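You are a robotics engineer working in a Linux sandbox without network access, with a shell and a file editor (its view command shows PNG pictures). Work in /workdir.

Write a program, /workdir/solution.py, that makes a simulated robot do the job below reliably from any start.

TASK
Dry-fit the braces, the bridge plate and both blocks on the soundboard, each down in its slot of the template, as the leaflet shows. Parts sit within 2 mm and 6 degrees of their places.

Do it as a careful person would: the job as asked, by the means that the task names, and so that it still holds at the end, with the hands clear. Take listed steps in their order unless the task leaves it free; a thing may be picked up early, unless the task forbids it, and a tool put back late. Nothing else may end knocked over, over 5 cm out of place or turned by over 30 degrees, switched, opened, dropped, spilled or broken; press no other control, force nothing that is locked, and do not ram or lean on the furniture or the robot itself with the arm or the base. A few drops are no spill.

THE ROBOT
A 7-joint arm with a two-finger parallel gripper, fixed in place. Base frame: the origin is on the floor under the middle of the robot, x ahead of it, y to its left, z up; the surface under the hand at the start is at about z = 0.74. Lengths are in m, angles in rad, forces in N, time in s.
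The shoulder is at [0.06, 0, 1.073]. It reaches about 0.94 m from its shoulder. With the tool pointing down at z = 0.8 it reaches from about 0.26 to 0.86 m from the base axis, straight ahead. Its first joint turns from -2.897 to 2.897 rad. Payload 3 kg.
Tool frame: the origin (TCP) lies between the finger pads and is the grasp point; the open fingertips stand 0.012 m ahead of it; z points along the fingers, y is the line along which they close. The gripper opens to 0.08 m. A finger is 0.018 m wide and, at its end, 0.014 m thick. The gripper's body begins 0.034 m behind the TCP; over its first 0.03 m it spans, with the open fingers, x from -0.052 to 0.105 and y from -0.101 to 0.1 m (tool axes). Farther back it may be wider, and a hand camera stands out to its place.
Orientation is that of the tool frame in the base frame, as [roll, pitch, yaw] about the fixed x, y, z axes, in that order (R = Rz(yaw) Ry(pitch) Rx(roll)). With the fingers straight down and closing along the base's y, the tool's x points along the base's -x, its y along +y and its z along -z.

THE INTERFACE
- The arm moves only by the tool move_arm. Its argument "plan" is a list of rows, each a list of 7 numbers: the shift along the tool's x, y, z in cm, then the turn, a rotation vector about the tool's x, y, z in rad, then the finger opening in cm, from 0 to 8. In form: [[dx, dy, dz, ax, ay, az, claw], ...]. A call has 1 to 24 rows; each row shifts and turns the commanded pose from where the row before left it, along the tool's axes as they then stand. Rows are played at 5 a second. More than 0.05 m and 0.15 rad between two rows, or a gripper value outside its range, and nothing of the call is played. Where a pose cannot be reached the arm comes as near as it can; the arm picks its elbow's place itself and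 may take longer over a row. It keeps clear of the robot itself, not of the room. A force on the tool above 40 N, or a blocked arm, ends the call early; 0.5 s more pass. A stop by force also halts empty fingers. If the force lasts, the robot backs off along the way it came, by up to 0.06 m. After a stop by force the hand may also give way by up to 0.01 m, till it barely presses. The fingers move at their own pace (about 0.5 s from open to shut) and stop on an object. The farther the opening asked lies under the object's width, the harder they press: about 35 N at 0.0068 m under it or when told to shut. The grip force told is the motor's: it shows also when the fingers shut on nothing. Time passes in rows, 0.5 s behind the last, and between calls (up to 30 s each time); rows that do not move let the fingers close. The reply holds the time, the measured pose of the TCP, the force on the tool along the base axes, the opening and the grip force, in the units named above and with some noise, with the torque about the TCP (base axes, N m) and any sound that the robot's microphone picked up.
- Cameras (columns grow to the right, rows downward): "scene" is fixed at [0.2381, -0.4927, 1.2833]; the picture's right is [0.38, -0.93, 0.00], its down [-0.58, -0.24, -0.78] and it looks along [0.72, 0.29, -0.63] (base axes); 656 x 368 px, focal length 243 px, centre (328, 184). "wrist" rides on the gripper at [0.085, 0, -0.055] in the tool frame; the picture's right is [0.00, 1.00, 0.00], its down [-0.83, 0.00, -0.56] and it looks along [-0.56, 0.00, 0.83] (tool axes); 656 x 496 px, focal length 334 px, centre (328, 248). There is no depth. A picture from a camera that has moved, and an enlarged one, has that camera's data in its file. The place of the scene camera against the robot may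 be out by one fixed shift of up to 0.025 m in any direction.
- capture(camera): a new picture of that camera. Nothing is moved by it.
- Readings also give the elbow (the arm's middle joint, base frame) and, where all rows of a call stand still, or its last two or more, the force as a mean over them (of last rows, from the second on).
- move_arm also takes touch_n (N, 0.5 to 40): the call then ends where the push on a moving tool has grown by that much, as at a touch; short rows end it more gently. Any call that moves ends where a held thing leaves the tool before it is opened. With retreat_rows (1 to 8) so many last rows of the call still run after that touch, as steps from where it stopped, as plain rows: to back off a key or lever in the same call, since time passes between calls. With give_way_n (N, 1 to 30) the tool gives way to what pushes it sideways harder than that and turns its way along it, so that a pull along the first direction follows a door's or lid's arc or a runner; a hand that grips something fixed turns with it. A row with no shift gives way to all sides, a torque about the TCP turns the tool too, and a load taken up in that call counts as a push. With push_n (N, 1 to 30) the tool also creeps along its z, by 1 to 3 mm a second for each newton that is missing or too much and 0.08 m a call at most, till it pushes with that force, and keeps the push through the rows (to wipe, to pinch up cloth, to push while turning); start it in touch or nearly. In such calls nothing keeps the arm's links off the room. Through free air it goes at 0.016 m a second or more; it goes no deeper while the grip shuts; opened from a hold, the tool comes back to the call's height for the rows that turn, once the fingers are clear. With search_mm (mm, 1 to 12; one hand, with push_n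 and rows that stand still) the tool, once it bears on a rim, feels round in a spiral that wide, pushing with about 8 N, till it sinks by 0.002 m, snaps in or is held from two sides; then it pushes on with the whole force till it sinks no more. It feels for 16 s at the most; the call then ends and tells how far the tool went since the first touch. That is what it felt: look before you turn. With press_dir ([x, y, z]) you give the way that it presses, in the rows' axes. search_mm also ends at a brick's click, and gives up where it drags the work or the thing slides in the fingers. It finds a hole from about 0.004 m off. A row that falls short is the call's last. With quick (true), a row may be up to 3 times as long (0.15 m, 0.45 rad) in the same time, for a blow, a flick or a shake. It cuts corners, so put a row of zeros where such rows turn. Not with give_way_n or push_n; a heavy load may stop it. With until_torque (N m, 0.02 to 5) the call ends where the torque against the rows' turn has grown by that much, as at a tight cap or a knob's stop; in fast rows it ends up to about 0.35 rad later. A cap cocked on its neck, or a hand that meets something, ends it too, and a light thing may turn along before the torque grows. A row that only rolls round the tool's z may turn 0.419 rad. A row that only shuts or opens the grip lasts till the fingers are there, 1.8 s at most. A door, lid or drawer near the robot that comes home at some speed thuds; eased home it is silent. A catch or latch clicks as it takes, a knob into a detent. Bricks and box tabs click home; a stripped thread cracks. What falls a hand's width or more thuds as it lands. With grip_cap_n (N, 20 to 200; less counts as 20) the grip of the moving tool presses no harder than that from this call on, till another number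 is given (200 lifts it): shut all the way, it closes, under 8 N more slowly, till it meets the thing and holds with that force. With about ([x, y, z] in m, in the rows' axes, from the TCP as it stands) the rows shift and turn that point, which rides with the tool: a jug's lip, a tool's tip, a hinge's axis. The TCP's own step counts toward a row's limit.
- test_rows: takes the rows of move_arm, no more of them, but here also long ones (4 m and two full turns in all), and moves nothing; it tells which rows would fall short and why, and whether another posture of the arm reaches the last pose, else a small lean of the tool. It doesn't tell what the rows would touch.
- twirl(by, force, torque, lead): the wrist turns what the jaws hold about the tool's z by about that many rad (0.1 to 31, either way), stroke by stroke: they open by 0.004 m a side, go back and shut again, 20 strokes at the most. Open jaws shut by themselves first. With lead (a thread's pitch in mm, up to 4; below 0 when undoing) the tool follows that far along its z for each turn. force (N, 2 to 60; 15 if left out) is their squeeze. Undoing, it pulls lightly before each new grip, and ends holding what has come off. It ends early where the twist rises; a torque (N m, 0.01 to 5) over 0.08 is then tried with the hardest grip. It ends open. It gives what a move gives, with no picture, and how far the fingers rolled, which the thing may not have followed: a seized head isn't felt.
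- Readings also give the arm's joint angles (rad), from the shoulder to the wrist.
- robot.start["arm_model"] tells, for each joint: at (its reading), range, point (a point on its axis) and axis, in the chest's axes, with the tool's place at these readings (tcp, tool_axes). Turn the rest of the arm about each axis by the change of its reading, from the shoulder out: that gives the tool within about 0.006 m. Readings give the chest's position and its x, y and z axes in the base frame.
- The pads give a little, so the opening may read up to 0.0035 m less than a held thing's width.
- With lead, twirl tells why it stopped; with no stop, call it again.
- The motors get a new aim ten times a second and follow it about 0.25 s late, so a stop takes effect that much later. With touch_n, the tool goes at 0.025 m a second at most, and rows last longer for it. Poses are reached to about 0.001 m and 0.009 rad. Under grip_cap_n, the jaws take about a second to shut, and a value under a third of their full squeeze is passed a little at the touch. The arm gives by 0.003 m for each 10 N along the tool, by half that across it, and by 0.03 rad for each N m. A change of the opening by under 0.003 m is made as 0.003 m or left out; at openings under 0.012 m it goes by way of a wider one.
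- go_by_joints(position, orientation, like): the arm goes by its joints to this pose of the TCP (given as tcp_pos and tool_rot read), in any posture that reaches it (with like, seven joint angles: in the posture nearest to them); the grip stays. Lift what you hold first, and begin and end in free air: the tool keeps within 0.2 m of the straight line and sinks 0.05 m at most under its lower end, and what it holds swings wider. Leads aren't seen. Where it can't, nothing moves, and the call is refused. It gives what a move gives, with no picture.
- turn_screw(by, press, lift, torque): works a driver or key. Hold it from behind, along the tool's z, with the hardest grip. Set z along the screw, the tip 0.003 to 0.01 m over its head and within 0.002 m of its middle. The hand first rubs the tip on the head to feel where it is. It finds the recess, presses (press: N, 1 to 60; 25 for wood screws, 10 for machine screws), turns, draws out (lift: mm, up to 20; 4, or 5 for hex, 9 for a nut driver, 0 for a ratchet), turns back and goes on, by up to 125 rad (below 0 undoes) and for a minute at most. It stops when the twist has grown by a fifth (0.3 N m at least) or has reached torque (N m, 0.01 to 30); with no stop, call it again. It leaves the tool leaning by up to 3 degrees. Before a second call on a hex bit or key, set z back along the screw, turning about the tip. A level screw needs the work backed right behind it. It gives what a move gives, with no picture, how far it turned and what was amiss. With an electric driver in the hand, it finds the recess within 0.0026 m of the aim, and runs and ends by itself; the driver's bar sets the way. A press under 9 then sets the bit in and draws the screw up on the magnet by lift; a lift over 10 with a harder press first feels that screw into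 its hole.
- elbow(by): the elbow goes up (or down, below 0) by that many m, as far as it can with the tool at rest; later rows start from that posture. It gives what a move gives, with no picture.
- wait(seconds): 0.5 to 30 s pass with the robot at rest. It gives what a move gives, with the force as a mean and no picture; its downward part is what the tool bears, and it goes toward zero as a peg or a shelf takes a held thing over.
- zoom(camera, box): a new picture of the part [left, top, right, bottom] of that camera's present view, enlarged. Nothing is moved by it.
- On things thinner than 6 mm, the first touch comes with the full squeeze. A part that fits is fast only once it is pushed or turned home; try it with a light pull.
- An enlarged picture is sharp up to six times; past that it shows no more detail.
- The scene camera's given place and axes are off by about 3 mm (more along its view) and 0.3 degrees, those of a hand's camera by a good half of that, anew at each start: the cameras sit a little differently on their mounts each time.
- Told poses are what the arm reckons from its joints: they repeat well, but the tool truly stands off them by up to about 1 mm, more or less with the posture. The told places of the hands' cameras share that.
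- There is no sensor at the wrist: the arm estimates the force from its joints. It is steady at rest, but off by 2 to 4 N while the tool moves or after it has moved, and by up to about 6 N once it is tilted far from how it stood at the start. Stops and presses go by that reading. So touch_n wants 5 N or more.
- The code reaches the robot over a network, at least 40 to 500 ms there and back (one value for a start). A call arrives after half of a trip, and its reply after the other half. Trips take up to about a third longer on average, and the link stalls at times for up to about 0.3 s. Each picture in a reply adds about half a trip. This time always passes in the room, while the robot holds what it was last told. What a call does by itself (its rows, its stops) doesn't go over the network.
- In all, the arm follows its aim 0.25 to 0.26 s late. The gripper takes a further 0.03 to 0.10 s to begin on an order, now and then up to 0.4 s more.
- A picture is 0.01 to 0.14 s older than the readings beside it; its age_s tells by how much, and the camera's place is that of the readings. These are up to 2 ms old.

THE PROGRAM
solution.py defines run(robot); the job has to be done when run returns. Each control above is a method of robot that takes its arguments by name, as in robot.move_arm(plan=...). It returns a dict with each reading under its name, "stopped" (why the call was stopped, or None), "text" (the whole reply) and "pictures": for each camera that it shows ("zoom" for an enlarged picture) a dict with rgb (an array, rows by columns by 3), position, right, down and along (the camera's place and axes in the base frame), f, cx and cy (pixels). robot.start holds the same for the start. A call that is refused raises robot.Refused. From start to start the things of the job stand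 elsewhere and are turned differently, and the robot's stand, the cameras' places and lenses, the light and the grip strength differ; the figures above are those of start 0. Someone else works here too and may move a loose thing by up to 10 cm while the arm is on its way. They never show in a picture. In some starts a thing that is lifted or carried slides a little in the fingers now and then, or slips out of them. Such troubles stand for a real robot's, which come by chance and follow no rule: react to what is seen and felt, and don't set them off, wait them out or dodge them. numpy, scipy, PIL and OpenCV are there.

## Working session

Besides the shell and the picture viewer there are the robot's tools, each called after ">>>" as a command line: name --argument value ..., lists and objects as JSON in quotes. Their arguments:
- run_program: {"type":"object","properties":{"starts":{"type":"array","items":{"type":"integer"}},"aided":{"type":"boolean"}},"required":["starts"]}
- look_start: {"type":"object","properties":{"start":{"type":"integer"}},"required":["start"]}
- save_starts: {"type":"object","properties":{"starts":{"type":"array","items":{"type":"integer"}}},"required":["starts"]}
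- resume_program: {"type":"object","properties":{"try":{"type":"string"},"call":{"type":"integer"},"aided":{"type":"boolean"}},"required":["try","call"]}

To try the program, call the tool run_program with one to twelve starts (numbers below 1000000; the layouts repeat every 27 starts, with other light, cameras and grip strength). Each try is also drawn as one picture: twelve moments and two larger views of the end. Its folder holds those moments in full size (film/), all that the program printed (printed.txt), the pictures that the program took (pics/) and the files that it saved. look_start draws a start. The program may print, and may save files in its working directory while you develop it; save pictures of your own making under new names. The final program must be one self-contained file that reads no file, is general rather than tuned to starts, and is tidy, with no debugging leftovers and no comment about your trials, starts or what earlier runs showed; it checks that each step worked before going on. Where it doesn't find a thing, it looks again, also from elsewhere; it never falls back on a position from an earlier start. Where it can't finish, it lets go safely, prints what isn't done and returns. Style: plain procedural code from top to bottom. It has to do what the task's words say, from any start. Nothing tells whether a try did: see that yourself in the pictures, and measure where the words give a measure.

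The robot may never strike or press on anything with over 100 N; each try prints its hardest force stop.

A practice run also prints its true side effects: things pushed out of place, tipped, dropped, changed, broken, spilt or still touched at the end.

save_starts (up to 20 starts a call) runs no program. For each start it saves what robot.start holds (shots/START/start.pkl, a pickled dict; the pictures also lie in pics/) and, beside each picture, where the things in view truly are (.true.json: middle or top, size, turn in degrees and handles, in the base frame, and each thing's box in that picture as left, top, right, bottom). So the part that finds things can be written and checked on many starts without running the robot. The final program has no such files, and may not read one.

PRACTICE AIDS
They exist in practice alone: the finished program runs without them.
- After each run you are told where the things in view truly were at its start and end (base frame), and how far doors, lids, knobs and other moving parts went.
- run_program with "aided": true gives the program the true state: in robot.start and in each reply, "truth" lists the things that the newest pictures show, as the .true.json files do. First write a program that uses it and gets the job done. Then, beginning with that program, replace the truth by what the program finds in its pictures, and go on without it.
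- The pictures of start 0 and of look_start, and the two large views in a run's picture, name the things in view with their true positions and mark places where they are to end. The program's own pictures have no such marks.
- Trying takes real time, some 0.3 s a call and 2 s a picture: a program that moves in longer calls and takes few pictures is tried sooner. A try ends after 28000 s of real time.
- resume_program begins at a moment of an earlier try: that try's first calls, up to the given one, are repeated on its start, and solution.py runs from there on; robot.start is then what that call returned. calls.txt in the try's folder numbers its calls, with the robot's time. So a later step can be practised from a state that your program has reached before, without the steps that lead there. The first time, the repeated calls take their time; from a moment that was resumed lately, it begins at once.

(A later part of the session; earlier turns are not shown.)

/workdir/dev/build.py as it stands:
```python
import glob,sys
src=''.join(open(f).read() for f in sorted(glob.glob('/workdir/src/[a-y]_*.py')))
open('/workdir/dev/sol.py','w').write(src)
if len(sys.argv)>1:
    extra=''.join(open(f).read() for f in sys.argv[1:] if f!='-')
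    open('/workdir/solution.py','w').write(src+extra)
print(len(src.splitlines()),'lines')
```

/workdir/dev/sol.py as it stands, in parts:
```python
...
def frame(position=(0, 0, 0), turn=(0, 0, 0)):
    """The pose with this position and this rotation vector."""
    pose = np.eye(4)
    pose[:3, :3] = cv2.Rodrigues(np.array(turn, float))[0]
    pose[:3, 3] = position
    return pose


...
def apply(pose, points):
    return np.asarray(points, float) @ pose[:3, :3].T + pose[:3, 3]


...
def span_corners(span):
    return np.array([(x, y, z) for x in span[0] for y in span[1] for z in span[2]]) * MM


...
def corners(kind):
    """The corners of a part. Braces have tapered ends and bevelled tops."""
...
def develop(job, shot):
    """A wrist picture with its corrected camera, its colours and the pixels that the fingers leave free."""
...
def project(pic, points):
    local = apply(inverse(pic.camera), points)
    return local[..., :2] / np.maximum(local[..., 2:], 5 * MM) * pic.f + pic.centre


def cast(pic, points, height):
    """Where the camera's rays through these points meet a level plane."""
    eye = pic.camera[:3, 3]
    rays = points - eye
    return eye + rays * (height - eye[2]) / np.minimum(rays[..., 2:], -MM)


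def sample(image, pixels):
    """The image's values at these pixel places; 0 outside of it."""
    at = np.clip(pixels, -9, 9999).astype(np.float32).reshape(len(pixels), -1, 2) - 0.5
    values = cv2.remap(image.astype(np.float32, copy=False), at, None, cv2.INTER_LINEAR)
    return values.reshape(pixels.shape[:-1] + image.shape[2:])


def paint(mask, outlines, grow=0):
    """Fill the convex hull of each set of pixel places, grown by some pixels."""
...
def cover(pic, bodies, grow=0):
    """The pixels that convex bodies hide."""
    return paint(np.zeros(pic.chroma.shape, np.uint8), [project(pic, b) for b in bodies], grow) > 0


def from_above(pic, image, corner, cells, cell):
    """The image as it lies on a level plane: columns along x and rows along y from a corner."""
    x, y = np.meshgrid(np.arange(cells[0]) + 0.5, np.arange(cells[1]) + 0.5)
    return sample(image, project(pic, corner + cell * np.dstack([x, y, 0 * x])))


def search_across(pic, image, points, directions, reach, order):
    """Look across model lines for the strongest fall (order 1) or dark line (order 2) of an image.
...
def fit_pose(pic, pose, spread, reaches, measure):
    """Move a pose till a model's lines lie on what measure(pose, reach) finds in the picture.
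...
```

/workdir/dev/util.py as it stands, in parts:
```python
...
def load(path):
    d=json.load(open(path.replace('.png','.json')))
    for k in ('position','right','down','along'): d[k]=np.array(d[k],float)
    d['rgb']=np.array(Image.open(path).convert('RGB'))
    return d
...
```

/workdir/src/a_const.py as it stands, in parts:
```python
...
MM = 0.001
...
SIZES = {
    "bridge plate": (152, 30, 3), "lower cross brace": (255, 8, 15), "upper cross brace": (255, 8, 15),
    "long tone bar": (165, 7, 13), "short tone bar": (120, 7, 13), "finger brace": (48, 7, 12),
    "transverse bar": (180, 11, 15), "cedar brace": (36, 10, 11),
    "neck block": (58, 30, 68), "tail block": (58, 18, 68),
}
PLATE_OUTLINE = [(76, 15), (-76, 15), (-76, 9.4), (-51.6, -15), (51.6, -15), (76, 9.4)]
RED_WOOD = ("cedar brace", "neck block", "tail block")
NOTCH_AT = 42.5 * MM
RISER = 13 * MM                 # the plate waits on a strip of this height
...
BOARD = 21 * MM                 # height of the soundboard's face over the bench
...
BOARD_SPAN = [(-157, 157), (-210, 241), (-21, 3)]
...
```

View /workdir/pics/m.png

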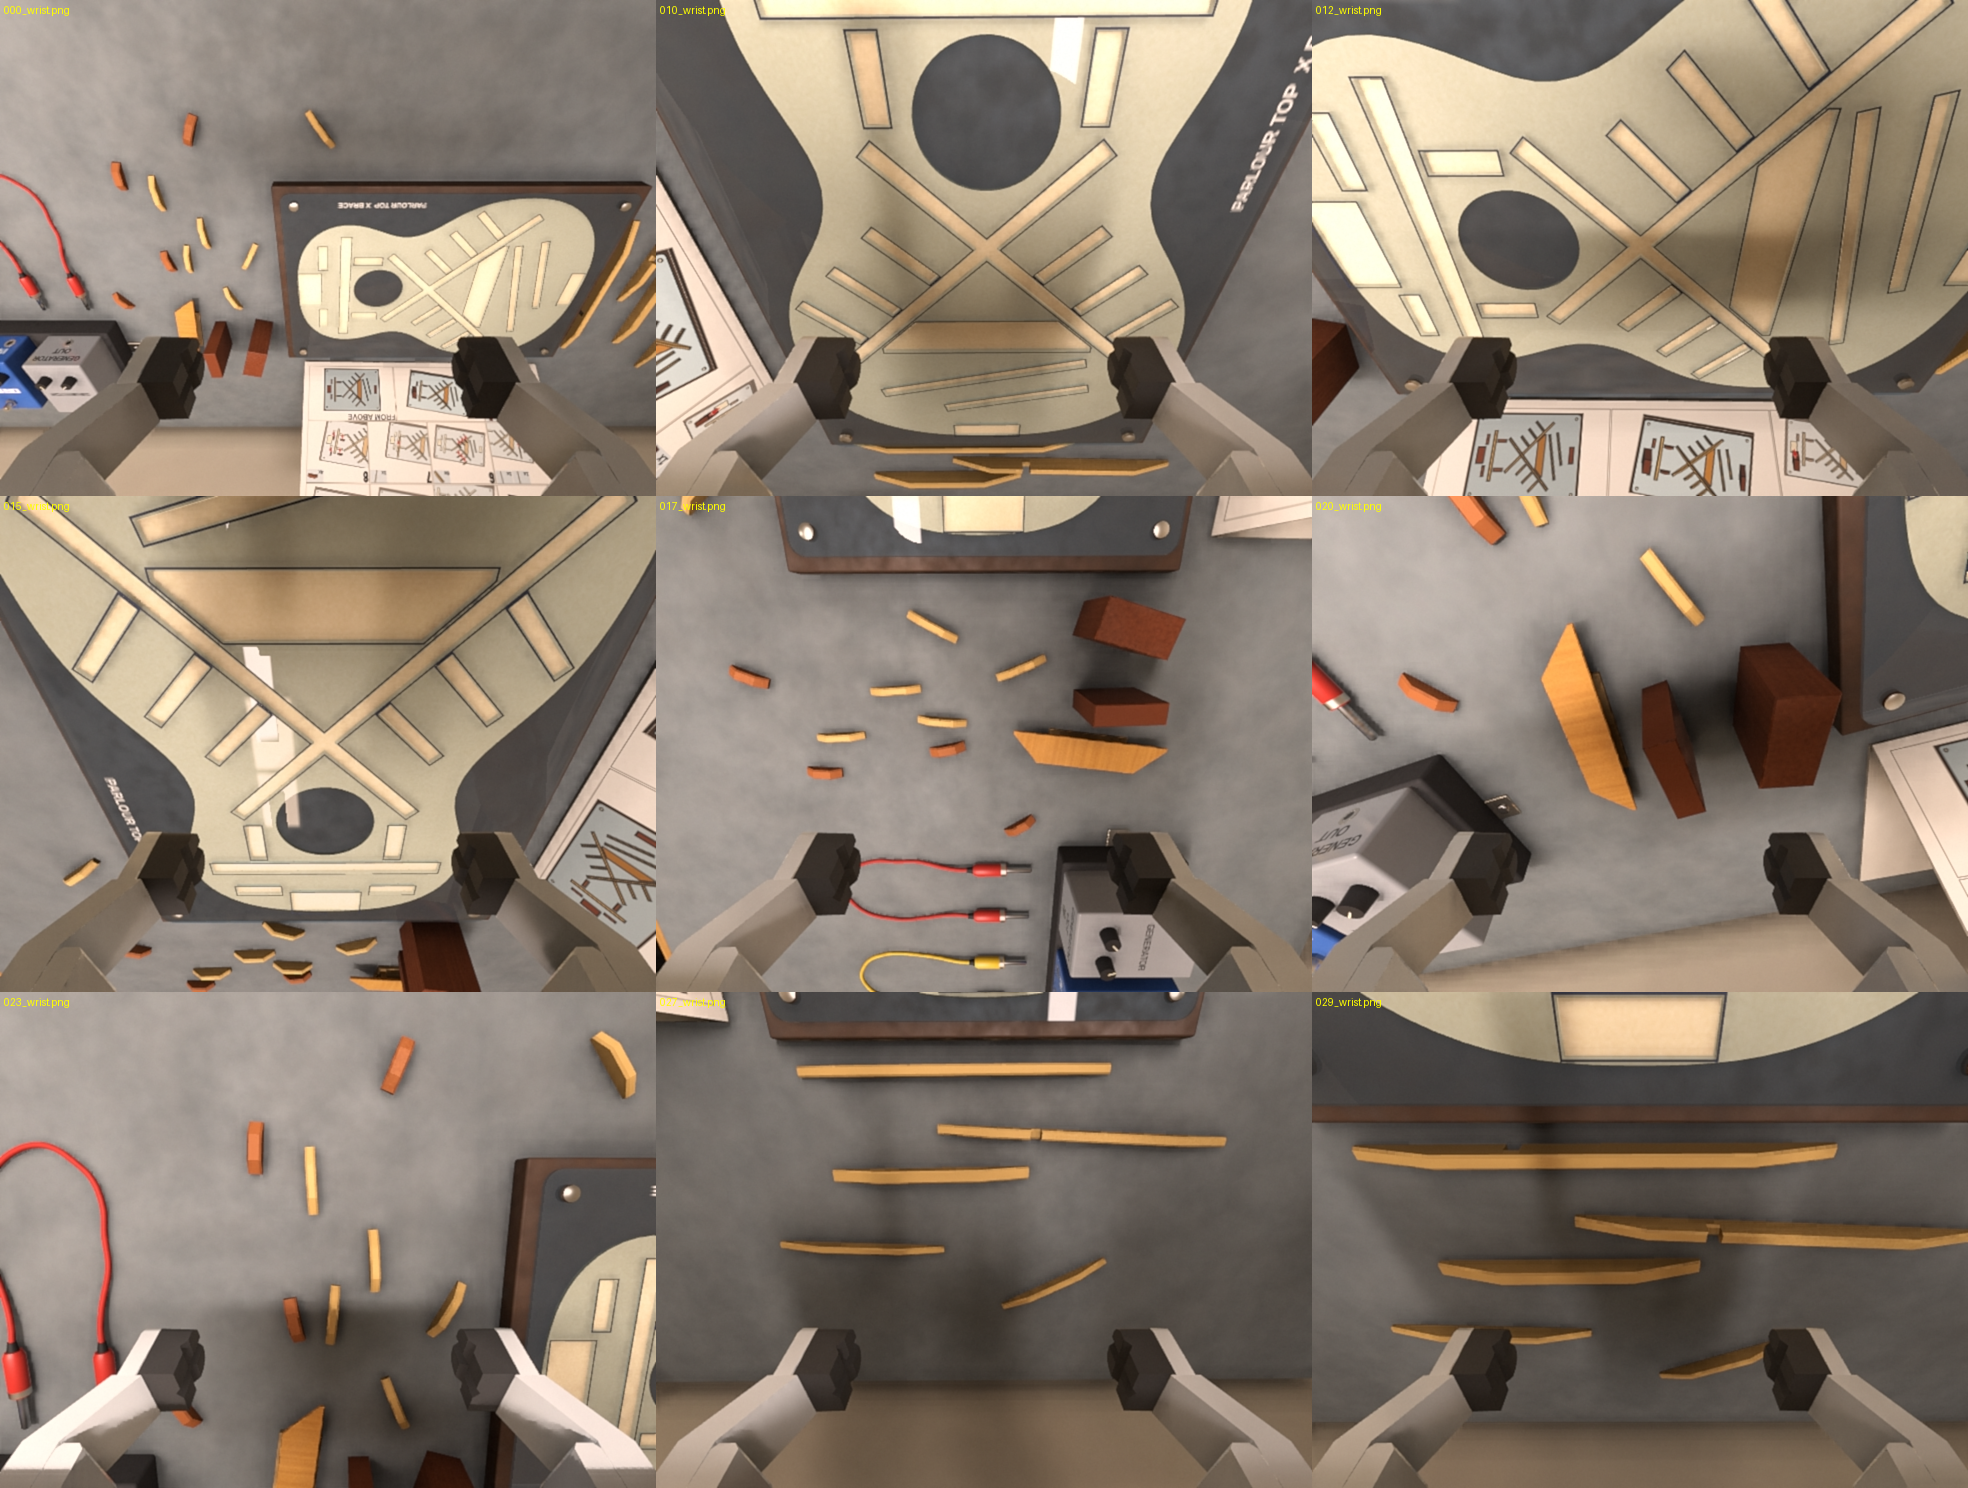

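>>> run_program --starts '[7,26,25,18,4,6]' --aided true

```text
start 7: the program ran to its end; ended at 43 s after 22 calls; force stops 0; side effects: none; picture: runs/012_start7/film.png
truly, at the start (base frame, m): lower cross brace middle [0.692, 0.189, 0.748], turned -2.0 degrees; upper cross brace middle [0.641, 0.244, 0.747], turned 2.0 degrees; transverse bar middle [0.729, 0.3, 0.747], turned 0.0 degrees; long tone bar middle [0.653, 0.339, 0.746], turned 2.0 degrees; short tone bar middle [0.646, 0.391, 0.746], turned 11.0 degrees; finger brace middle [0.452, -0.223, 0.746], turned -10.0 degrees; finger brace middle [0.683, -0.344, 0.746], turned 27.0 degrees; finger brace middle [0.517, -0.341, 0.746], turned -24.0 degrees; finger brace middle [0.58, -0.388, 0.746], turned 4.0 degrees; finger brace middle [0.463, -0.394, 0.746], turned 13.0 degrees; finger brace middle [0.696, -0.398, 0.746], turned 2.0 degrees; cedar brace middle [0.475, -0.434, 0.745], turned -13.0 degrees; cedar brace middle [0.64, -0.478, 0.745], turned -13.0 degrees; cedar brace middle [0.544, -0.493, 0.745], turned -26.0 degrees; cedar brace middle [0.754, -0.527, 0.745], turned -11.0 degrees; neck block middle [0.793, -0.354, 0.774], turned -94.0 degrees
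truly, at the end (base frame, m): lower cross brace middle [0.692, 0.189, 0.748], turned -2.0 degrees; upper cross brace middle [0.641, 0.244, 0.747], turned 2.0 degrees; transverse bar middle [0.729, 0.3, 0.747], turned 0.0 degrees; long tone bar middle [0.653, 0.339, 0.746], turned 2.0 degrees; short tone bar middle [0.646, 0.391, 0.746], turned 11.0 degrees; finger brace middle [0.452, -0.223, 0.746], turned -10.0 degrees; finger brace middle [0.683, -0.344, 0.746], turned 27.0 degrees; finger brace middle [0.517, -0.341, 0.746], turned -24.0 degrees; finger brace middle [0.58, -0.388, 0.746], turned 4.0 degrees; finger brace middle [0.463, -0.394, 0.746], turned 13.0 degrees; finger brace middle [0.696, -0.398, 0.746], turned 2.0 degrees; cedar brace middle [0.475, -0.434, 0.745], turned -13.0 degrees; cedar brace middle [0.64, -0.478, 0.745], turned -13.0 degrees; cedar brace middle [0.544, -0.493, 0.745], turned -26.0 degrees; cedar brace middle [0.754, -0.527, 0.745], turned -11.0 degrees; neck block middle [0.793, -0.354, 0.774], turned -94.0 degrees
True True [665.45 -84.15 761.5 ] 0.19840449228852225 [-0.9   1.    0.47] [ 1.64 -1.37 -0.73] [1.   0.97 1.03]

start 26: the program ran to its end; ended at 48 s after 22 calls; force stops 0; side effects: none; picture: runs/012_start26/film.png
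truly, at the start (base frame, m): lower cross brace middle [0.602, 0.188, 0.748], turned 1.0 degrees; upper cross brace middle [0.681, 0.239, 0.747], turned -2.0 degrees; transverse bar middle [0.595, 0.284, 0.747], turned 0.0 degrees; long tone bar middle [0.7, 0.326, 0.746], turned 0.0 degrees; short tone bar middle [0.554, 0.357, 0.746], turned -2.0 degrees; finger brace middle [0.465, -0.334, 0.746], turned 8.0 degrees; finger brace middle [0.745, -0.357, 0.746], turned 34.0 degrees; finger brace middle [0.586, -0.399, 0.746], turned -1.0 degrees; finger brace middle [0.611, -0.37, 0.746], turned 4.0 degrees; finger brace middle [0.507, -0.395, 0.746], turned 16.0 degrees; finger brace middle [0.619, -0.441, 0.746], turned -20.0 degrees; cedar brace middle [0.487, -0.463, 0.745], turned 24.0 degrees; cedar brace middle [0.655, -0.479, 0.745], turned 13.0 degrees; cedar brace middle [0.526, -0.533, 0.745], turned -18.0 degrees; cedar brace middle [0.54, -0.472, 0.745], turned -29.0 degrees; neck block middle [0.822, -0.367, 0.774], turned -60.0 degrees
truly, at the end (base frame, m): lower cross brace middle [0.602, 0.188, 0.748], turned 1.0 degrees; upper cross brace middle [0.681, 0.239, 0.747], turned -2.0 degrees; transverse bar middle [0.595, 0.284, 0.747], turned 0.0 degrees; long tone bar middle [0.7, 0.326, 0.746], turned 0.0 degrees; short tone bar middle [0.554, 0.357, 0.746], turned -2.0 degrees; finger brace middle [0.465, -0.334, 0.746], turned 8.0 degrees; finger brace middle [0.745, -0.357, 0.746], turned 34.0 degrees; finger brace middle [0.586, -0.399, 0.746], turned -1.0 degrees; finger brace middle [0.611, -0.37, 0.746], turned 4.0 degrees; finger brace middle [0.507, -0.395, 0.746], turned 16.0 degrees; finger brace middle [0.619, -0.441, 0.746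], turned -20.0 degrees; cedar brace middle [0.487, -0.463, 0.745], turned 24.0 degrees; cedar brace middle [0.655, -0.479, 0.745], turned 13.0 degrees; cedar brace middle [0.526, -0.533, 0.745], turned -18.0 degrees; cedar brace middle [0.54, -0.472, 0.745], turned -29.0 degrees; neck block middle [0.822, -0.367, 0.774], turned -60.0 degrees
True True [665.39 -84.57 761.3 ] 0.05509402273048006 [ 0.51  0.27 -2.56] [-1.32  1.35  0.78] [1.01 0.97 1.03]

start 25: the program ran to its end; ended at 50 s after 22 calls; force stops 0; side effects: none; picture: runs/012_start25/film.png
truly, at the start (base frame, m): lower cross brace middle [0.651, 0.187, 0.748], turned 1.0 degrees; upper cross brace middle [0.672, 0.253, 0.747], turned 0.0 degrees; transverse bar middle [0.666, 0.3, 0.747], turned -3.0 degrees; long tone bar middle [0.697, 0.341, 0.746], turned -4.0 degrees; short tone bar middle [0.714, 0.415, 0.746], turned 23.0 degrees; finger brace middle [0.526, -0.344, 0.746], turned 4.0 degrees; finger brace middle [0.614, -0.352, 0.746], turned -7.0 degrees; finger brace middle [0.457, -0.283, 0.746], turned 7.0 degrees; finger brace middle [0.747, -0.416, 0.746], turned -29.0 degrees; finger brace middle [0.444, -0.352, 0.746], turned -3.0 degrees; finger brace middle [0.561, -0.41, 0.746], turned -24.0 degrees; cedar brace middle [0.585, -0.472, 0.745], turned 0.0 degrees; cedar brace middle [0.649, -0.452, 0.745], turned -2.0 degrees; cedar brace middle [0.465, -0.418, 0.745], turned 15.0 degrees; cedar brace middle [0.615, -0.526, 0.745], turned 16.0 degrees; neck block middle [0.746, -0.362, 0.774], turned -85.0 degrees
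truly, at the end (base frame, m): lower cross brace middle [0.651, 0.187, 0.748], turned 1.0 degrees; upper cross brace middle [0.672, 0.253, 0.747], turned 0.0 degrees; transverse bar middle [0.666, 0.3, 0.747], turned -3.0 degrees; long tone bar middle [0.697, 0.341, 0.746], turned -4.0 degrees; short tone bar middle [0.714, 0.415, 0.746], turned 23.0 degrees; finger brace middle [0.526, -0.344, 0.746], turned 4.0 degrees; finger brace middle [0.614, -0.352, 0.746], turned -7.0 degrees; finger brace middle [0.457, -0.283, 0.746], turned 7.0 degrees; finger brace middle [0.747, -0.416, 0.746], turned -29.0 degrees; finger brace middle [0.444, -0.352, 0.746], turned -3.0 degrees; finger brace middle [0.561, -0.41, 0.746], turned -24.0 degrees; cedar brace middle [0.585, -0.472, 0.745], turned 0.0 degrees; cedar brace middle [0.649, -0.452, 0.745], turned -2.0 degrees; cedar brace middle [0.465, -0.418, 0.745], turned 15.0 degrees; cedar brace middle [0.615, -0.526, 0.745], turned 16.0 degrees; neck block middle [0.746, -0.362, 0.774], turned -85.0 degrees
True True [664.2  -84.65 760.8 ] -0.2487784118136532 [-1.18  0.53 -1.84] [-0.55 -1.18 -0.49] [1.05 0.98 0.98]

start 18: the program ran to its end; ended at 44 s after 22 calls; force stops 0; side effects: none; picture: runs/012_start18/film.png
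truly, at the start (base frame, m): lower cross brace middle [0.57, 0.201, 0.748], turned 2.0 degrees; upper cross brace middle [0.595, 0.246, 0.747], turned -6.0 degrees; transverse bar middle [0.689, 0.292, 0.747], turned 0.0 degrees; long tone bar middle [0.666, 0.33, 0.746], turned -8.0 degrees; short tone bar middle [0.661, 0.403, 0.746], turned -18.0 degrees; finger brace middle [0.489, -0.316, 0.746], turned -20.0 degrees; finger brace middle [0.652, -0.359, 0.746], turned 9.0 degrees; finger brace middle [0.518, -0.386, 0.746], turned 34.0 degrees; finger brace middle [0.631, -0.393, 0.746], turned 2.0 degrees; finger brace middle [0.457, -0.373, 0.746], turned 20.0 degrees; finger brace middle [0.677, -0.427, 0.746], turned -11.0 degrees; cedar brace middle [0.518, -0.502, 0.745], turned -7.0 degrees; cedar brace middle [0.728, -0.383, 0.745], turned 23.0 degrees; cedar brace middle [0.445, -0.472, 0.745], turned 12.0 degrees; cedar brace middle [0.574, -0.472, 0.745], turned -28.0 degrees; neck block middle [0.845, -0.36, 0.774], turned -102.0 degrees
truly, at the end (base frame, m): lower cross brace middle [0.57, 0.201, 0.748], turned 2.0 degrees; upper cross brace middle [0.595, 0.246, 0.747], turned -6.0 degrees; transverse bar middle [0.689, 0.292, 0.747], turned 0.0 degrees; long tone bar middle [0.666, 0.33, 0.746], turned -8.0 degrees; short tone bar middle [0.661, 0.403, 0.746], turned -18.0 degrees; finger brace middle [0.489, -0.316, 0.746], turned -20.0 degrees; finger brace middle [0.652, -0.359, 0.746], turned 9.0 degrees; finger brace middle [0.518, -0.386, 0.746], turned 34.0 degrees; finger brace middle [0.631, -0.393, 0.746], turned 2.0 degrees; finger brace middle [0.457, -0.373, 0.746], turned 20.0 degrees; finger brace middle [0.677, -0.427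, 0.746], turned -11.0 degrees; cedar brace middle [0.518, -0.502, 0.745], turned -7.0 degrees; cedar brace middle [0.728, -0.383, 0.745], turned 23.0 degrees; cedar brace middle [0.445, -0.472, 0.745], turned 12.0 degrees; cedar brace middle [0.574, -0.472, 0.745], turned -28.0 degrees; neck block middle [0.845, -0.36, 0.774], turned -102.0 degrees
True True [664.52 -85.44 761.2 ] -0.17235853560569478 [-1.    2.02 -1.26] [ 0.1  -0.11  0.17] [1.05 0.99 0.97]

start 4: the program ran to its end; ended at 43 s after 22 calls; force stops 0; side effects: none; picture: runs/012_start4/film.png
truly, at the start (base frame, m): lower cross brace middle [0.682, 0.192, 0.748], turned 4.0 degrees; upper cross brace middle [0.674, 0.253, 0.747], turned 2.0 degrees; transverse bar middle [0.71, 0.305, 0.747], turned 1.0 degrees; long tone bar middle [0.68, 0.341, 0.746], turned -5.0 degrees; short tone bar middle [0.626, 0.413, 0.746], turned 6.0 degrees; finger brace middle [0.563, -0.344, 0.746], turned 27.0 degrees; finger brace middle [0.689, -0.351, 0.746], turned -8.0 degrees; finger brace middle [0.516, -0.388, 0.746], turned 11.0 degrees; finger brace middle [0.633, -0.396, 0.746], turned 2.0 degrees; finger brace middle [0.489, -0.317, 0.746], turned -17.0 degrees; finger brace middle [0.644, -0.43, 0.746], turned -2.0 degrees; cedar brace middle [0.479, -0.481, 0.745], turned -17.0 degrees; cedar brace middle [0.726, -0.447, 0.745], turned 6.0 degrees; cedar brace middle [0.603, -0.474, 0.745], turned 26.0 degrees; cedar brace middle [0.755, -0.545, 0.745], turned -25.0 degrees; neck block middle [0.822, -0.367, 0.774], turned -119.0 degrees
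truly, at the end (base frame, m): lower cross brace middle [0.682, 0.192, 0.748], turned 4.0 degrees; upper cross brace middle [0.674, 0.253, 0.747], turned 2.0 degrees; transverse bar middle [0.71, 0.305, 0.747], turned 1.0 degrees; long tone bar middle [0.68, 0.341, 0.746], turned -5.0 degrees; short tone bar middle [0.626, 0.413, 0.746], turned 6.0 degrees; finger brace middle [0.563, -0.344, 0.746], turned 27.0 degrees; finger brace middle [0.689, -0.351, 0.746], turned -8.0 degrees; finger brace middle [0.516, -0.388, 0.746], turned 11.0 degrees; finger brace middle [0.633, -0.396, 0.746], turned 2.0 degrees; finger brace middle [0.489, -0.317, 0.746], turned -17.0 degrees; finger brace middle [0.644, -0.43, 0.746], turned -2.0 degrees; cedar brace middle [0.479, -0.481, 0.745], turned -17.0 degrees; cedar brace middle [0.726, -0.447, 0.745], turned 6.0 degrees; cedar brace middle [0.603, -0.474, 0.745], turned 26.0 degrees; cedar brace middle [0.755, -0.545, 0.745], turned -25.0 degrees; neck block middle [0.822, -0.367, 0.774], turned -119.0 degrees
True True [664.94 -84.51 761.2 ] 0.24194289885055886 [-0.78  0.34 -3.36] [-1.62 -2.28 -1.38] [0.98 0.96 1.06]

start 6: the program ran to its end; ended at 51 s after 22 calls; force stops 0; side effects: none; picture: runs/012_start6/film.png
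truly, at the start (base frame, m): lower cross brace middle [0.566, 0.201, 0.748], turned -5.0 degrees; upper cross brace middle [0.607, 0.243, 0.747], turned 3.0 degrees; transverse bar middle [0.607, 0.284, 0.747], turned -4.0 degrees; long tone bar middle [0.613, 0.347, 0.746], turned 1.0 degrees; short tone bar middle [0.673, 0.388, 0.746], turned -4.0 degrees; finger brace middle [0.504, -0.319, 0.746], turned -22.0 degrees; finger brace middle [0.437, -0.301, 0.746], turned -19.0 degrees; finger brace middle [0.636, -0.397, 0.746], turned -5.0 degrees; finger brace middle [0.551, -0.376, 0.746], turned -5.0 degrees; cedar brace middle [0.518, -0.5, 0.745], turned -28.0 degrees; cedar brace middle [0.511, -0.457, 0.745], turned 36.0 degrees; cedar brace middle [0.444, -0.47, 0.745], turned 7.0 degrees; cedar brace middle [0.652, -0.536, 0.745], turned -7.0 degrees; neck block middle [0.782, -0.342, 0.774], turned -77.0 degrees; tail block middle [0.758, -0.419, 0.774], turned -84.0 degrees; bridge plate middle [0.775, -0.49, 0.755], turned -86.0 degrees
truly, at the end (base frame, m): lower cross brace middle [0.566, 0.201, 0.748], turned -5.0 degrees; upper cross brace middle [0.607, 0.243, 0.747], turned 3.0 degrees; transverse bar middle [0.607, 0.284, 0.747], turned -4.0 degrees; long tone bar middle [0.613, 0.347, 0.746], turned 1.0 degrees; short tone bar middle [0.673, 0.388, 0.746], turned -4.0 degrees; finger brace middle [0.504, -0.319, 0.746], turned -22.0 degrees; finger brace middle [0.437, -0.301, 0.746], turned -19.0 degrees; finger brace middle [0.636, -0.397, 0.746], turned -5.0 degrees; finger brace middle [0.551, -0.376, 0.746], turned -5.0 degrees; cedar brace middle [0.518, -0.5, 0.745], turned -28.0 degrees; cedar brace middle [0.511, -0.457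, 0.745], turned 36.0 degrees; cedar brace middle [0.444, -0.47, 0.745], turned 7.0 degrees; cedar brace middle [0.652, -0.536, 0.745], turned -7.0 degrees; neck block middle [0.782, -0.342, 0.774], turned -77.0 degrees; tail block middle [0.758, -0.419, 0.774], turned -84.0 degrees; bridge plate middle [0.775, -0.49, 0.755], turned -86.0 degrees
True True [664.51 -85.84 761.2 ] -0.15791934336071292 [ 0.39 -0.47 -1.39] [0.75 0.71 0.33] [1.   0.97 1.03]
```

```bash
cd /workdir; python3 - <<'E'
s=open('/workdir/src/a_const.py').read()
s=s.replace('''    "bridge plate": (152, 30, 3), "lower cross brace": (255, 8, 15), "upper cross brace": (255, 8, 15),
    "long tone bar": (165, 7, 13), "short tone bar": (120, 7, 13), "finger brace": (48, 7, 12),
    "transverse bar": (180, 11, 15), "cedar brace": (36, 10, 11),
    "neck block": (58, 30, 68), "tail block": (58, 18, 68),
''','''    "cross brace": (255, 8, 15), "lower cross brace": (255, 8, 15), "upper cross brace": (255, 8, 15),
    "long tone bar": (165, 7, 13), "short tone bar": (120, 7, 13), "finger brace": (48, 7, 12),
    "transverse bar": (180, 11, 15), "cedar brace": (36, 10, 11),
    "bridge plate": (152, 30, 3), "neck block": (58, 30, 68), "tail block": (58, 18, 68),
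''')
s=s.replace('''RED_WOOD = ("cedar brace", "neck block", "tail block")
''','''PALE_WOOD = ("cross brace", "long tone bar", "short tone bar", "finger brace", "transverse bar", "bridge plate")
RED_WOOD = ("cedar brace", "neck block", "tail block")
''')
open('/workdir/src/a_const.py','w').write(s)
E
cat > src/d_parts.py <<'E'


# ---------------------------------------------------------------- finding the parts

def body(part):
    return apply(part.pose, corners(part.kind))


def outline_points(pic, kind, pose):
    """Points along a part's outline in the picture and the outline's directions, in the part's frame."""
    shape = corners(kind)
    pixels = project(pic, apply(pose, shape))
    hull = cv2.convexHull(pixels.astype(np.float32), returnPoints=False).ravel()
    points, directions = [], []
    for a, b in zip(hull, np.roll(hull, -1)):
        edge = shape[b] - shape[a]
        count = int(min(np.linalg.norm(pixels[b] - pixels[a]) / 2.5, np.linalg.norm(edge) / MM, 40) + 0.7)
        points += [shape[a] + (k + 0.5) / count * edge for k in range(count)]
        directions += [edge / np.linalg.norm(edge)] * count
    return np.reshape(points, (-1, 3)), np.reshape(directions, (-1, 3))


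def fit_part(pic, kind, pose, hidden, spread, reaches):
    """Fit a part's outline to the edges of the wood's colour.

    Gives the pose, the share of the outline that is in view, and the share of that which agrees.
    """
    clear = cv2.erode((pic.free & ~hidden).astype(np.float32), np.ones((3, 3)), borderValue=0)
    share = [0.0]

    def measure(now, reach):
        points, directions = outline_points(pic, kind, now)
        view = sample(clear, project(pic, apply(now, points))) > 0.99 if len(points) else np.zeros(0, bool)
        if not view.any():
            return points[view], None, None, view[view]
        share[0] = view.mean()
        normals, offsets, (inside, _, outside) = search_across(
            pic, pic.chroma, apply(now, points[view]), directions[view] @ now[:3, :3].T, reach, 1)
        return points[view], normals, offsets, (inside - outside > 0.04) & (inside > 0.08)

    pose, miss = fit_pose(pic, pose, spread, reaches, measure)
    allowed = 1.2 + 0.4 * MM * pic.f / np.linalg.norm(pose[:3, 3] - pic.camera[:3, 3])
    return pose, share[0], (miss < allowed).mean() if len(miss) else 0.0


def wood_pixels(pic, red):
    """The pixels with the colour of the red or of the pale woods."""
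    r, g, b = cv2.split(cv2.GaussianBlur(pic.rgb, (0, 0), 1))
    hue = (r - g) / np.maximum(r - b, 1)
    low, high = (0.56, 0.88) if red else (0.2, 0.56)
    return (pic.chroma > 0.09) & (hue > low) & (hue < high)


def best_match(pic, blob, seen, corner, kinds):
    """The kind and pose whose outline covers most of a patch of wood and least else, seen from above."""
    cells = np.argwhere(blob)[:, ::-1]
    low, high = np.maximum(cells.min(0) - 8, 0), cells.max(0) + 9
    window = np.s_[low[1]:high[1], low[0]:high[0]]
    worth = np.where(blob[window], 1, -1.0 * seen[window]).astype(np.float32)
    middle = corner + CELL * np.r_[cells.mean(0), 0]
    best = (0, None, None)
    for kind in kinds:
        length, shape = SIZES[kind][0] * MM, corners(kind)
        plate = kind == "bridge plate"
        for yaw in np.arange(0, 2 * np.pi if plate else np.pi, 5 * MM / length):
            if np.ptp(cells @ [np.cos(yaw), np.sin(yaw)]) * CELL < 0.75 * length:
                continue
            pose = frame(middle + (0, 0, RISER * plate), (0, 0, yaw))
            outline = cast(pic, apply(pose, shape), corner[2])[:, :2]
            width, height = np.int32(np.ptp(outline, axis=0) / CELL) + 1
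            if height > worth.shape[0] or width > worth.shape[1]:
                continue
            mask = paint(np.zeros((height, width), np.float32), [(outline - outline.min(0)) / CELL])
            _, score, _, at = cv2.minMaxLoc(cv2.matchTemplate(worth, mask, cv2.TM_CCORR))
            if score > max(best[0], 0.3 * mask.sum()):
                eye = pic.camera[2, 3] - corner[2]
                nearer = 1 - (pose[2, 3] - corner[2] + SIZES[kind][2] * MM / 2) / eye
                pose[:2, 3] += (corner[:2] + (low + at) * CELL - outline.min(0)) * nearer
                best = (score, kind, pose)
    return best[1:]


def ends_in_view(pic, kind, pose, hidden):
    reach = SIZES[kind][0] * MM / 2 + 6 * MM
    ends = apply(pose, [(-reach, 0, 4 * MM), (reach, 0, 4 * MM)])
    return sample(pic.free & ~hidden, project(pic, ends)).min() > 0.99


def find_new_parts(job, pic):
    """Explain the wood on the bench that no known part accounts for."""
    corner, cells = apply(job.board, (0, 0, -BOARD)) - (0.36, 0.52, 0), (int(0.62 / CELL), int(1.1 / CELL))
    board = apply(job.board, span_corners(BOARD_SPAN))
    behind = apply(job.board, span_corners([(150, 400), (-200, 220), (-21, -20)]))
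    hidden = cover(pic, [board, behind] + [body(p) for p in job.parts], 2)
    rows, columns = np.indices(hidden.shape)
    rays = np.dstack([columns - pic.centre[0], rows - pic.centre[1], 0 * rows + pic.f]) @ pic.camera[:3, :3].T
    steep = rays[..., 2] < -0.5 * np.linalg.norm(rays, axis=2)
    for kinds in (RED_WOOD, PALE_WOOD):
        seen = from_above(pic, pic.free & steep & ~hidden, corner, cells, CELL) > 0.99
        wood = seen & (from_above(pic, wood_pixels(pic, kinds is RED_WOOD), corner, cells, CELL) > 0.5)
        count, labels = cv2.connectedComponents(cv2.dilate(np.uint8(wood), np.ones((3, 3))))
        for label in range(1, count):
            blob = wood & (labels == label)
            for _ in range(4):
                kind, pose = best_match(pic, blob, seen, corner, kinds) if blob.sum() > 80 else (None, None)
                if kind is None:
                    break
                used = apply(pose, corners(kind))
                blob &= from_above(pic, cover(pic, [used], 3), corner, cells, CELL) < 0.5
                pose, share, agree = fit_part(pic, kind, pose, hidden, ON_BENCH, [4 * MM, 3 * MM, 2 * MM, 2 * MM])
                if share > 0.7 and agree > 0.7 and ends_in_view(pic, kind, pose, hidden):
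                    job.parts.append(SimpleNamespace(kind=kind, pose=pose, slot=None, agree=agree))
                    hidden |= cover(pic, [body(job.parts[-1])], 2)
E
cat >> src/a_const.py <<'E'

CELL = 1.5 * MM         # grid of the views from above
ON_BENCH = [5 * MM, 5 * MM, 0.2 * MM, 1e-4, 1e-4, 0.1]       # how far a first guess of a pose may be off
E
cat > dev/h.py <<'E'
from sol import *
import pickle,time,json,glob
from PIL import Image
np.set_printoptions(precision=1,suppress=True,linewidth=200)
def truth(s):
    T=[]
    for f in glob.glob(f'/workdir/shots/{s%27}/pics/*.true.json')+glob.glob(f'/workdir/runs/01[12]_start{s%27}/pics/*.true.json'):
        for t in json.load(open(f))['things']:
            m=np.array(t['middle'])
            if not any(np.linalg.norm(m-u[1])<0.005 for u in T): T.append((t['name'],m,t.get('turn_deg',t.get('turn',0))))
    return T
def draw(pic,parts,k=1):
    im=cv2.resize(np.clip(pic.rgb,0,255).astype(np.uint8),None,fx=k,fy=k,interpolation=cv2.INTER_CUBIC)
    for p in parts:
        uv=project(pic,body(p))*k-0.5; h=cv2.convexHull(np.int32(np.clip(uv,-3000,3000)*8))
        cv2.polylines(im,[h],True,(0,255,255),1,cv2.LINE_AA,3)
        cv2.putText(im,p.kind[:6],tuple(np.int32(np.clip(uv.mean(0),-99,3000)+(8,-8))),0,0.35,(255,0,255),1)
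    return im
def mont(ims,cols,f='/workdir/pics/m.png'):
    ims=list(ims)
    while len(ims)%cols: ims.append(ims[0]*0)
    Image.fromarray(np.vstack([np.hstack(ims[i:i+cols]) for i in range(0,len(ims),cols)])).save(f)
E
cat > dev/t_parts.py <<'E'
from h import *
import sys
ims=[]
for f in sorted(glob.glob('../runs/01[12]_start*/survey.pkl')):
    s=int(f.split('start')[1].split('/')[0]); d=pickle.load(open(f,'rb')); T=truth(s)
    for i,v in enumerate(d['views']):
        job=SimpleNamespace(white=d['white'],mount=d['mount'],board=d['board'],tool=v['tool'],opening=v['opening'],parts=[])
        pic=develop(job,v['shot']); t=time.time(); find_new_parts(job,pic); t=time.time()-t
        out=[];errs=[]
        for p in job.parts:
            n,m,a=min(T,key=lambda u:np.linalg.norm(u[1][:2]-p.pose[:2,3])); e=np.linalg.norm(m[:2]-p.pose[:2,3])*1000
            if not n.endswith(p.kind) or e>2.5: out.append((p.kind,n,round(e,1),round(p.agree,2)))
            else: errs.append(e)
        print(s,i,len(job.parts),'%.1fs'%t,'err %.1f'%np.mean(errs),'min agree %.2f'%min(p.agree for p in job.parts),out)
        if i in(0,3) and s in (26,25,18): ims.append(draw(pic,job.parts))
mont(ims,2)
E
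python3 dev/build.py; cd dev; python3 -c "
import json;print(json.load(open('/workdir/shots/0/pics/000_wrist.true.json'))['things'][0])"; ls ../runs/011_start9/pics | head; python3 t_parts.py
```

```text
631 lines
{'name': 'lower cross brace', 'centre': [0.686, 0.226, 0.748], 'size': [0.255, 0.008, 0.015], 'yaw': -2.0, 'tilt': 0, 'foot_top_z': [0.74, 0.755], 'box': [607, 264, 656, 334]}
000_scene.json
000_scene.png
000_wrist.json
000_wrist.png
010_wrist.json
010_wrist.png
012_wrist.json
012_wrist.png
015_wrist.json
015_wrist.pngTraceback (most recent call last):
  File "/workdir/dev/t_parts.py", line 5, in <module>
    s=int(f.split('start')[1].split('/')[0]); d=pickle.load(open(f,'rb')); T=truth(s)
                                                                             ~~~~~^^^
  File "/workdir/dev/h.py", line 9, in truth
    m=np.array(t['middle'])
               ~^^^^^^^^^^
KeyError: 'middle'
```

View /workdir/pics/m.png

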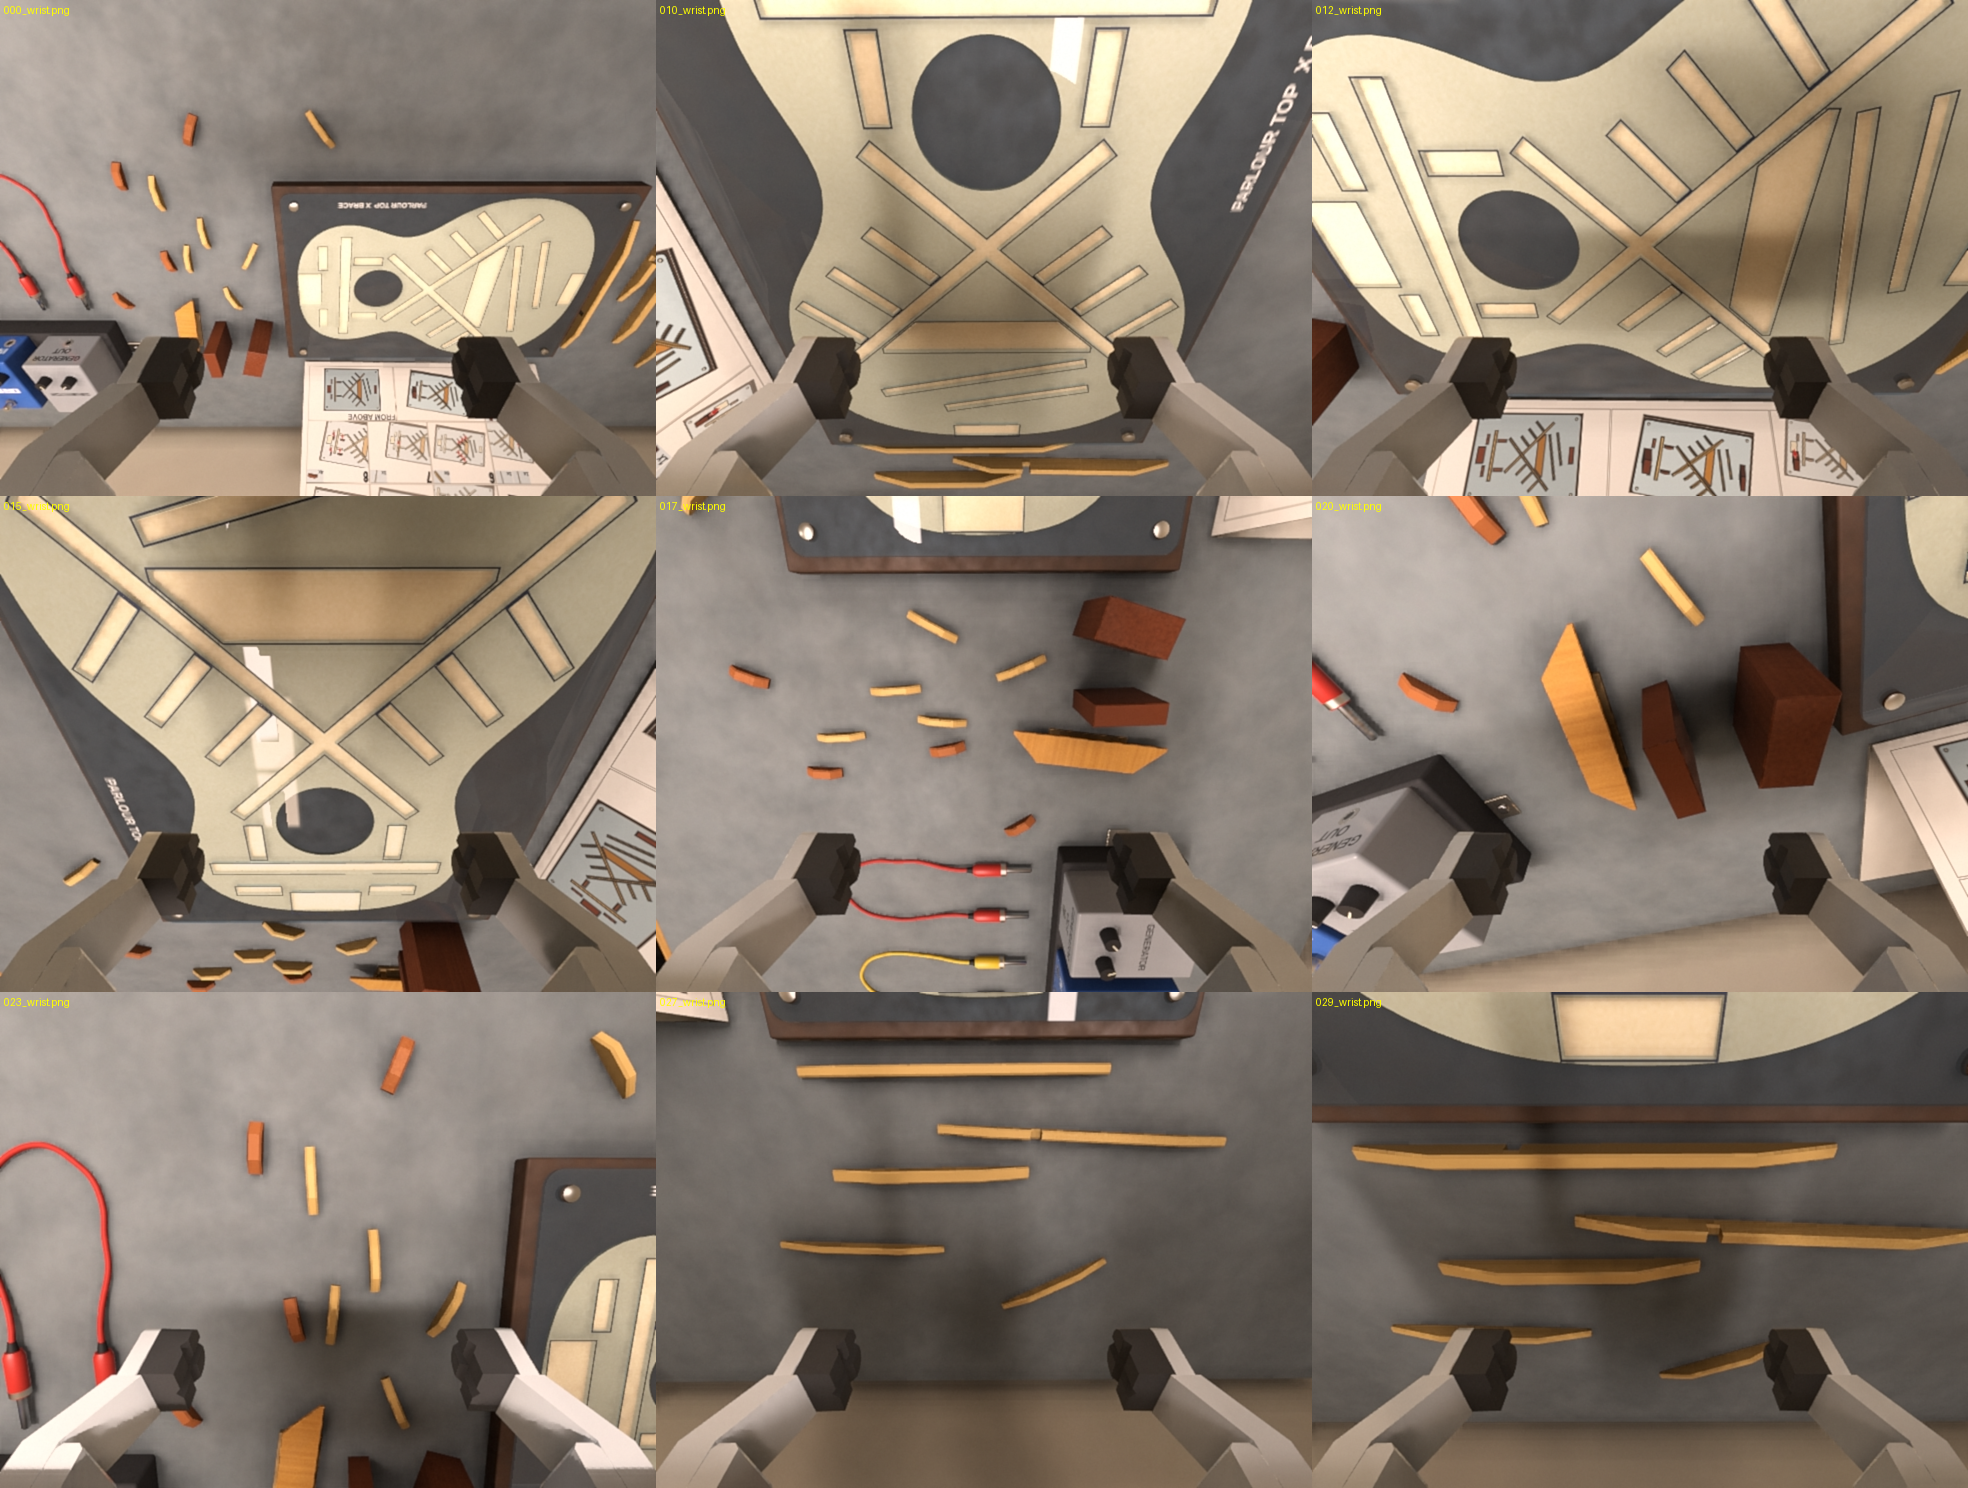

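```bash
cd /workdir/dev; sed -i "s/t\['middle'\]/t['centre']/; s/t.get('turn_deg',t.get('turn',0))/t['yaw']/" h.py; python3 t_parts.py
```

```text
9 0 12 1.7s err 1.0 min agree 0.99 [('bridge plate', 'tail block', np.float64(54.0), np.float64(0.99))]
9 1 4 1.2s err 0.8 min agree 0.90 [('bridge plate', 'tail block', np.float64(53.8), np.float64(0.96))]
9 2 9 1.3s err 1.5 min agree 0.95 []
9 3 5 0.8s err 1.1 min agree 0.91 [('short tone bar', 'lower cross brace', np.float64(156.8), np.float64(1.0))]
9 4 2 0.9s err 1.1 min agree 0.99 []
18 0 13 1.6s err 1.5 min agree 0.91 [('tail block', 'cedar brace', np.float64(50.7), np.float64(1.0)), ('bridge plate', 'cedar brace', np.float64(124.2), np.float64(1.0))]
18 1 3 1.7s err 0.9 min agree 0.83 [('bridge plate', 'cedar brace', np.float64(125.1), np.float64(0.83))]
18 2 10 1.4s err 0.7 min agree 1.00 []
18 3 5 1.0s err 0.4 min agree 0.97 []
18 4 4 1.1s err 0.3 min agree 0.73 [('finger brace', 'upper cross brace', np.float64(88.9), np.float64(0.73))]
25 0 12 1.6s err 1.6 min agree 0.91 [('bridge plate', 'finger brace', np.float64(65.2), np.float64(0.91))]
25 1 2 1.4s err 1.0 min agree 0.79 [('bridge plate', 'finger brace', np.float64(65.0), np.float64(0.79))]
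25 2 10 1.6s err 1.1 min agree 1.00 []
25 3 5 1.1s err 1.2 min agree 0.94 []
25 4 3 0.8s err 1.4 min agree 0.99 []
26 0 12 1.3s err 1.0 min agree 0.97 [('cedar brace', 'cedar brace', np.float64(2.6), np.float64(1.0)), ('tail block', 'neck block', np.float64(55.1), np.float64(0.97)), ('bridge plate', 'cedar brace', np.float64(129.2), np.float64(0.99))]
26 1 3 1.2s err 0.4 min agree 0.97 [('bridge plate', 'cedar brace', np.float64(129.7), np.float64(0.97))]
26 2 10 1.3s err 1.3 min agree 1.00 []
26 3 5 1.2s err 1.1 min agree 0.98 []
26 4 2 1.3s err 1.1 min agree 1.00 []
4 0 13 1.5s err 0.7 min agree 0.86 [('tail block', 'cedar brace', np.float64(53.0), np.float64(1.0)), ('bridge plate', 'cedar brace', np.float64(54.2), np.float64(0.86))]
4 1 4 1.0s err 0.7 min agree 0.78 [('tail block', 'cedar brace', np.float64(52.8), np.float64(1.0)), ('bridge plate', 'cedar brace', np.float64(54.4), np.float64(0.78))]
4 2 9 1.8s err 1.3 min agree 0.98 []
4 3 5 1.3s err 1.5 min agree 0.96 [('short tone bar', 'short tone bar', np.float64(3.2), np.float64(1.0))]
4 4 4 1.5s err 1.4 min agree 0.94 []
6 0 13 1.5s err 1.7 min agree 0.91 [('cedar brace', 'cedar brace', np.float64(2.6), np.float64(1.0)), ('finger brace', 'finger brace', np.float64(58.7), np.float64(1.0)), ('finger brace', 'finger brace', np.float64(62.2), np.float64(1.0))]
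6 1 3 0.7s err 1.4 min agree 0.95 []
6 2 8 1.3s err 1.0 min agree 1.00 [('finger brace', 'finger brace', np.float64(57.7), np.float64(1.0))]
6 3 5 1.2s err 0.5 min agree 0.97 []
6 4 3 1.5s err 0.6 min agree 0.75 [('finger brace', 'upper cross brace', np.float64(81.0), np.float64(0.75))]
7 0 12 1.4s err 1.0 min agree 1.00 [('tail block', 'neck block', np.float64(60.6), np.float64(1.0)), ('bridge plate', 'cedar brace', np.float64(61.9), np.float64(1.0))]
7 1 5 1.2s err 1.1 min agree 0.91 [('tail block', 'neck block', np.float64(60.0), np.float64(0.91)), ('bridge plate', 'cedar brace', np.float64(62.9), np.float64(0.98))]
7 2 8 1.2s err 1.5 min agree 0.91 [('finger brace', 'finger brace', np.float64(2.7), np.float64(0.96))]
7 3 5 1.3s err 1.9 min agree 0.94 [('transverse bar', 'transverse bar', np.float64(2.7), np.float64(1.0)), ('long tone bar', 'long tone bar', np.float64(2.8), np.float64(1.0))]
7 4 4 1.3s err 1.6 min agree 0.99 [('transverse bar', 'transverse bar', np.float64(2.8), np.float64(1.0)), ('long tone bar', 'long tone bar', np.float64(3.0), np.float64(1.0))]
```

```bash
cd /workdir/dev; sed -i 's/if i in(0,3) and s in (26,25,18)/if (s,i) in eval(sys.argv[1])/; s/round(e,1),round(p.agree,2)/"%.1f %.2f"%(e,p.agree)/' t_parts.py; python3 t_parts.py "[(9,0),(25,0),(26,0),(7,0),(25,1),(18,4)]" >/dev/null
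```

```text
(no output)
```

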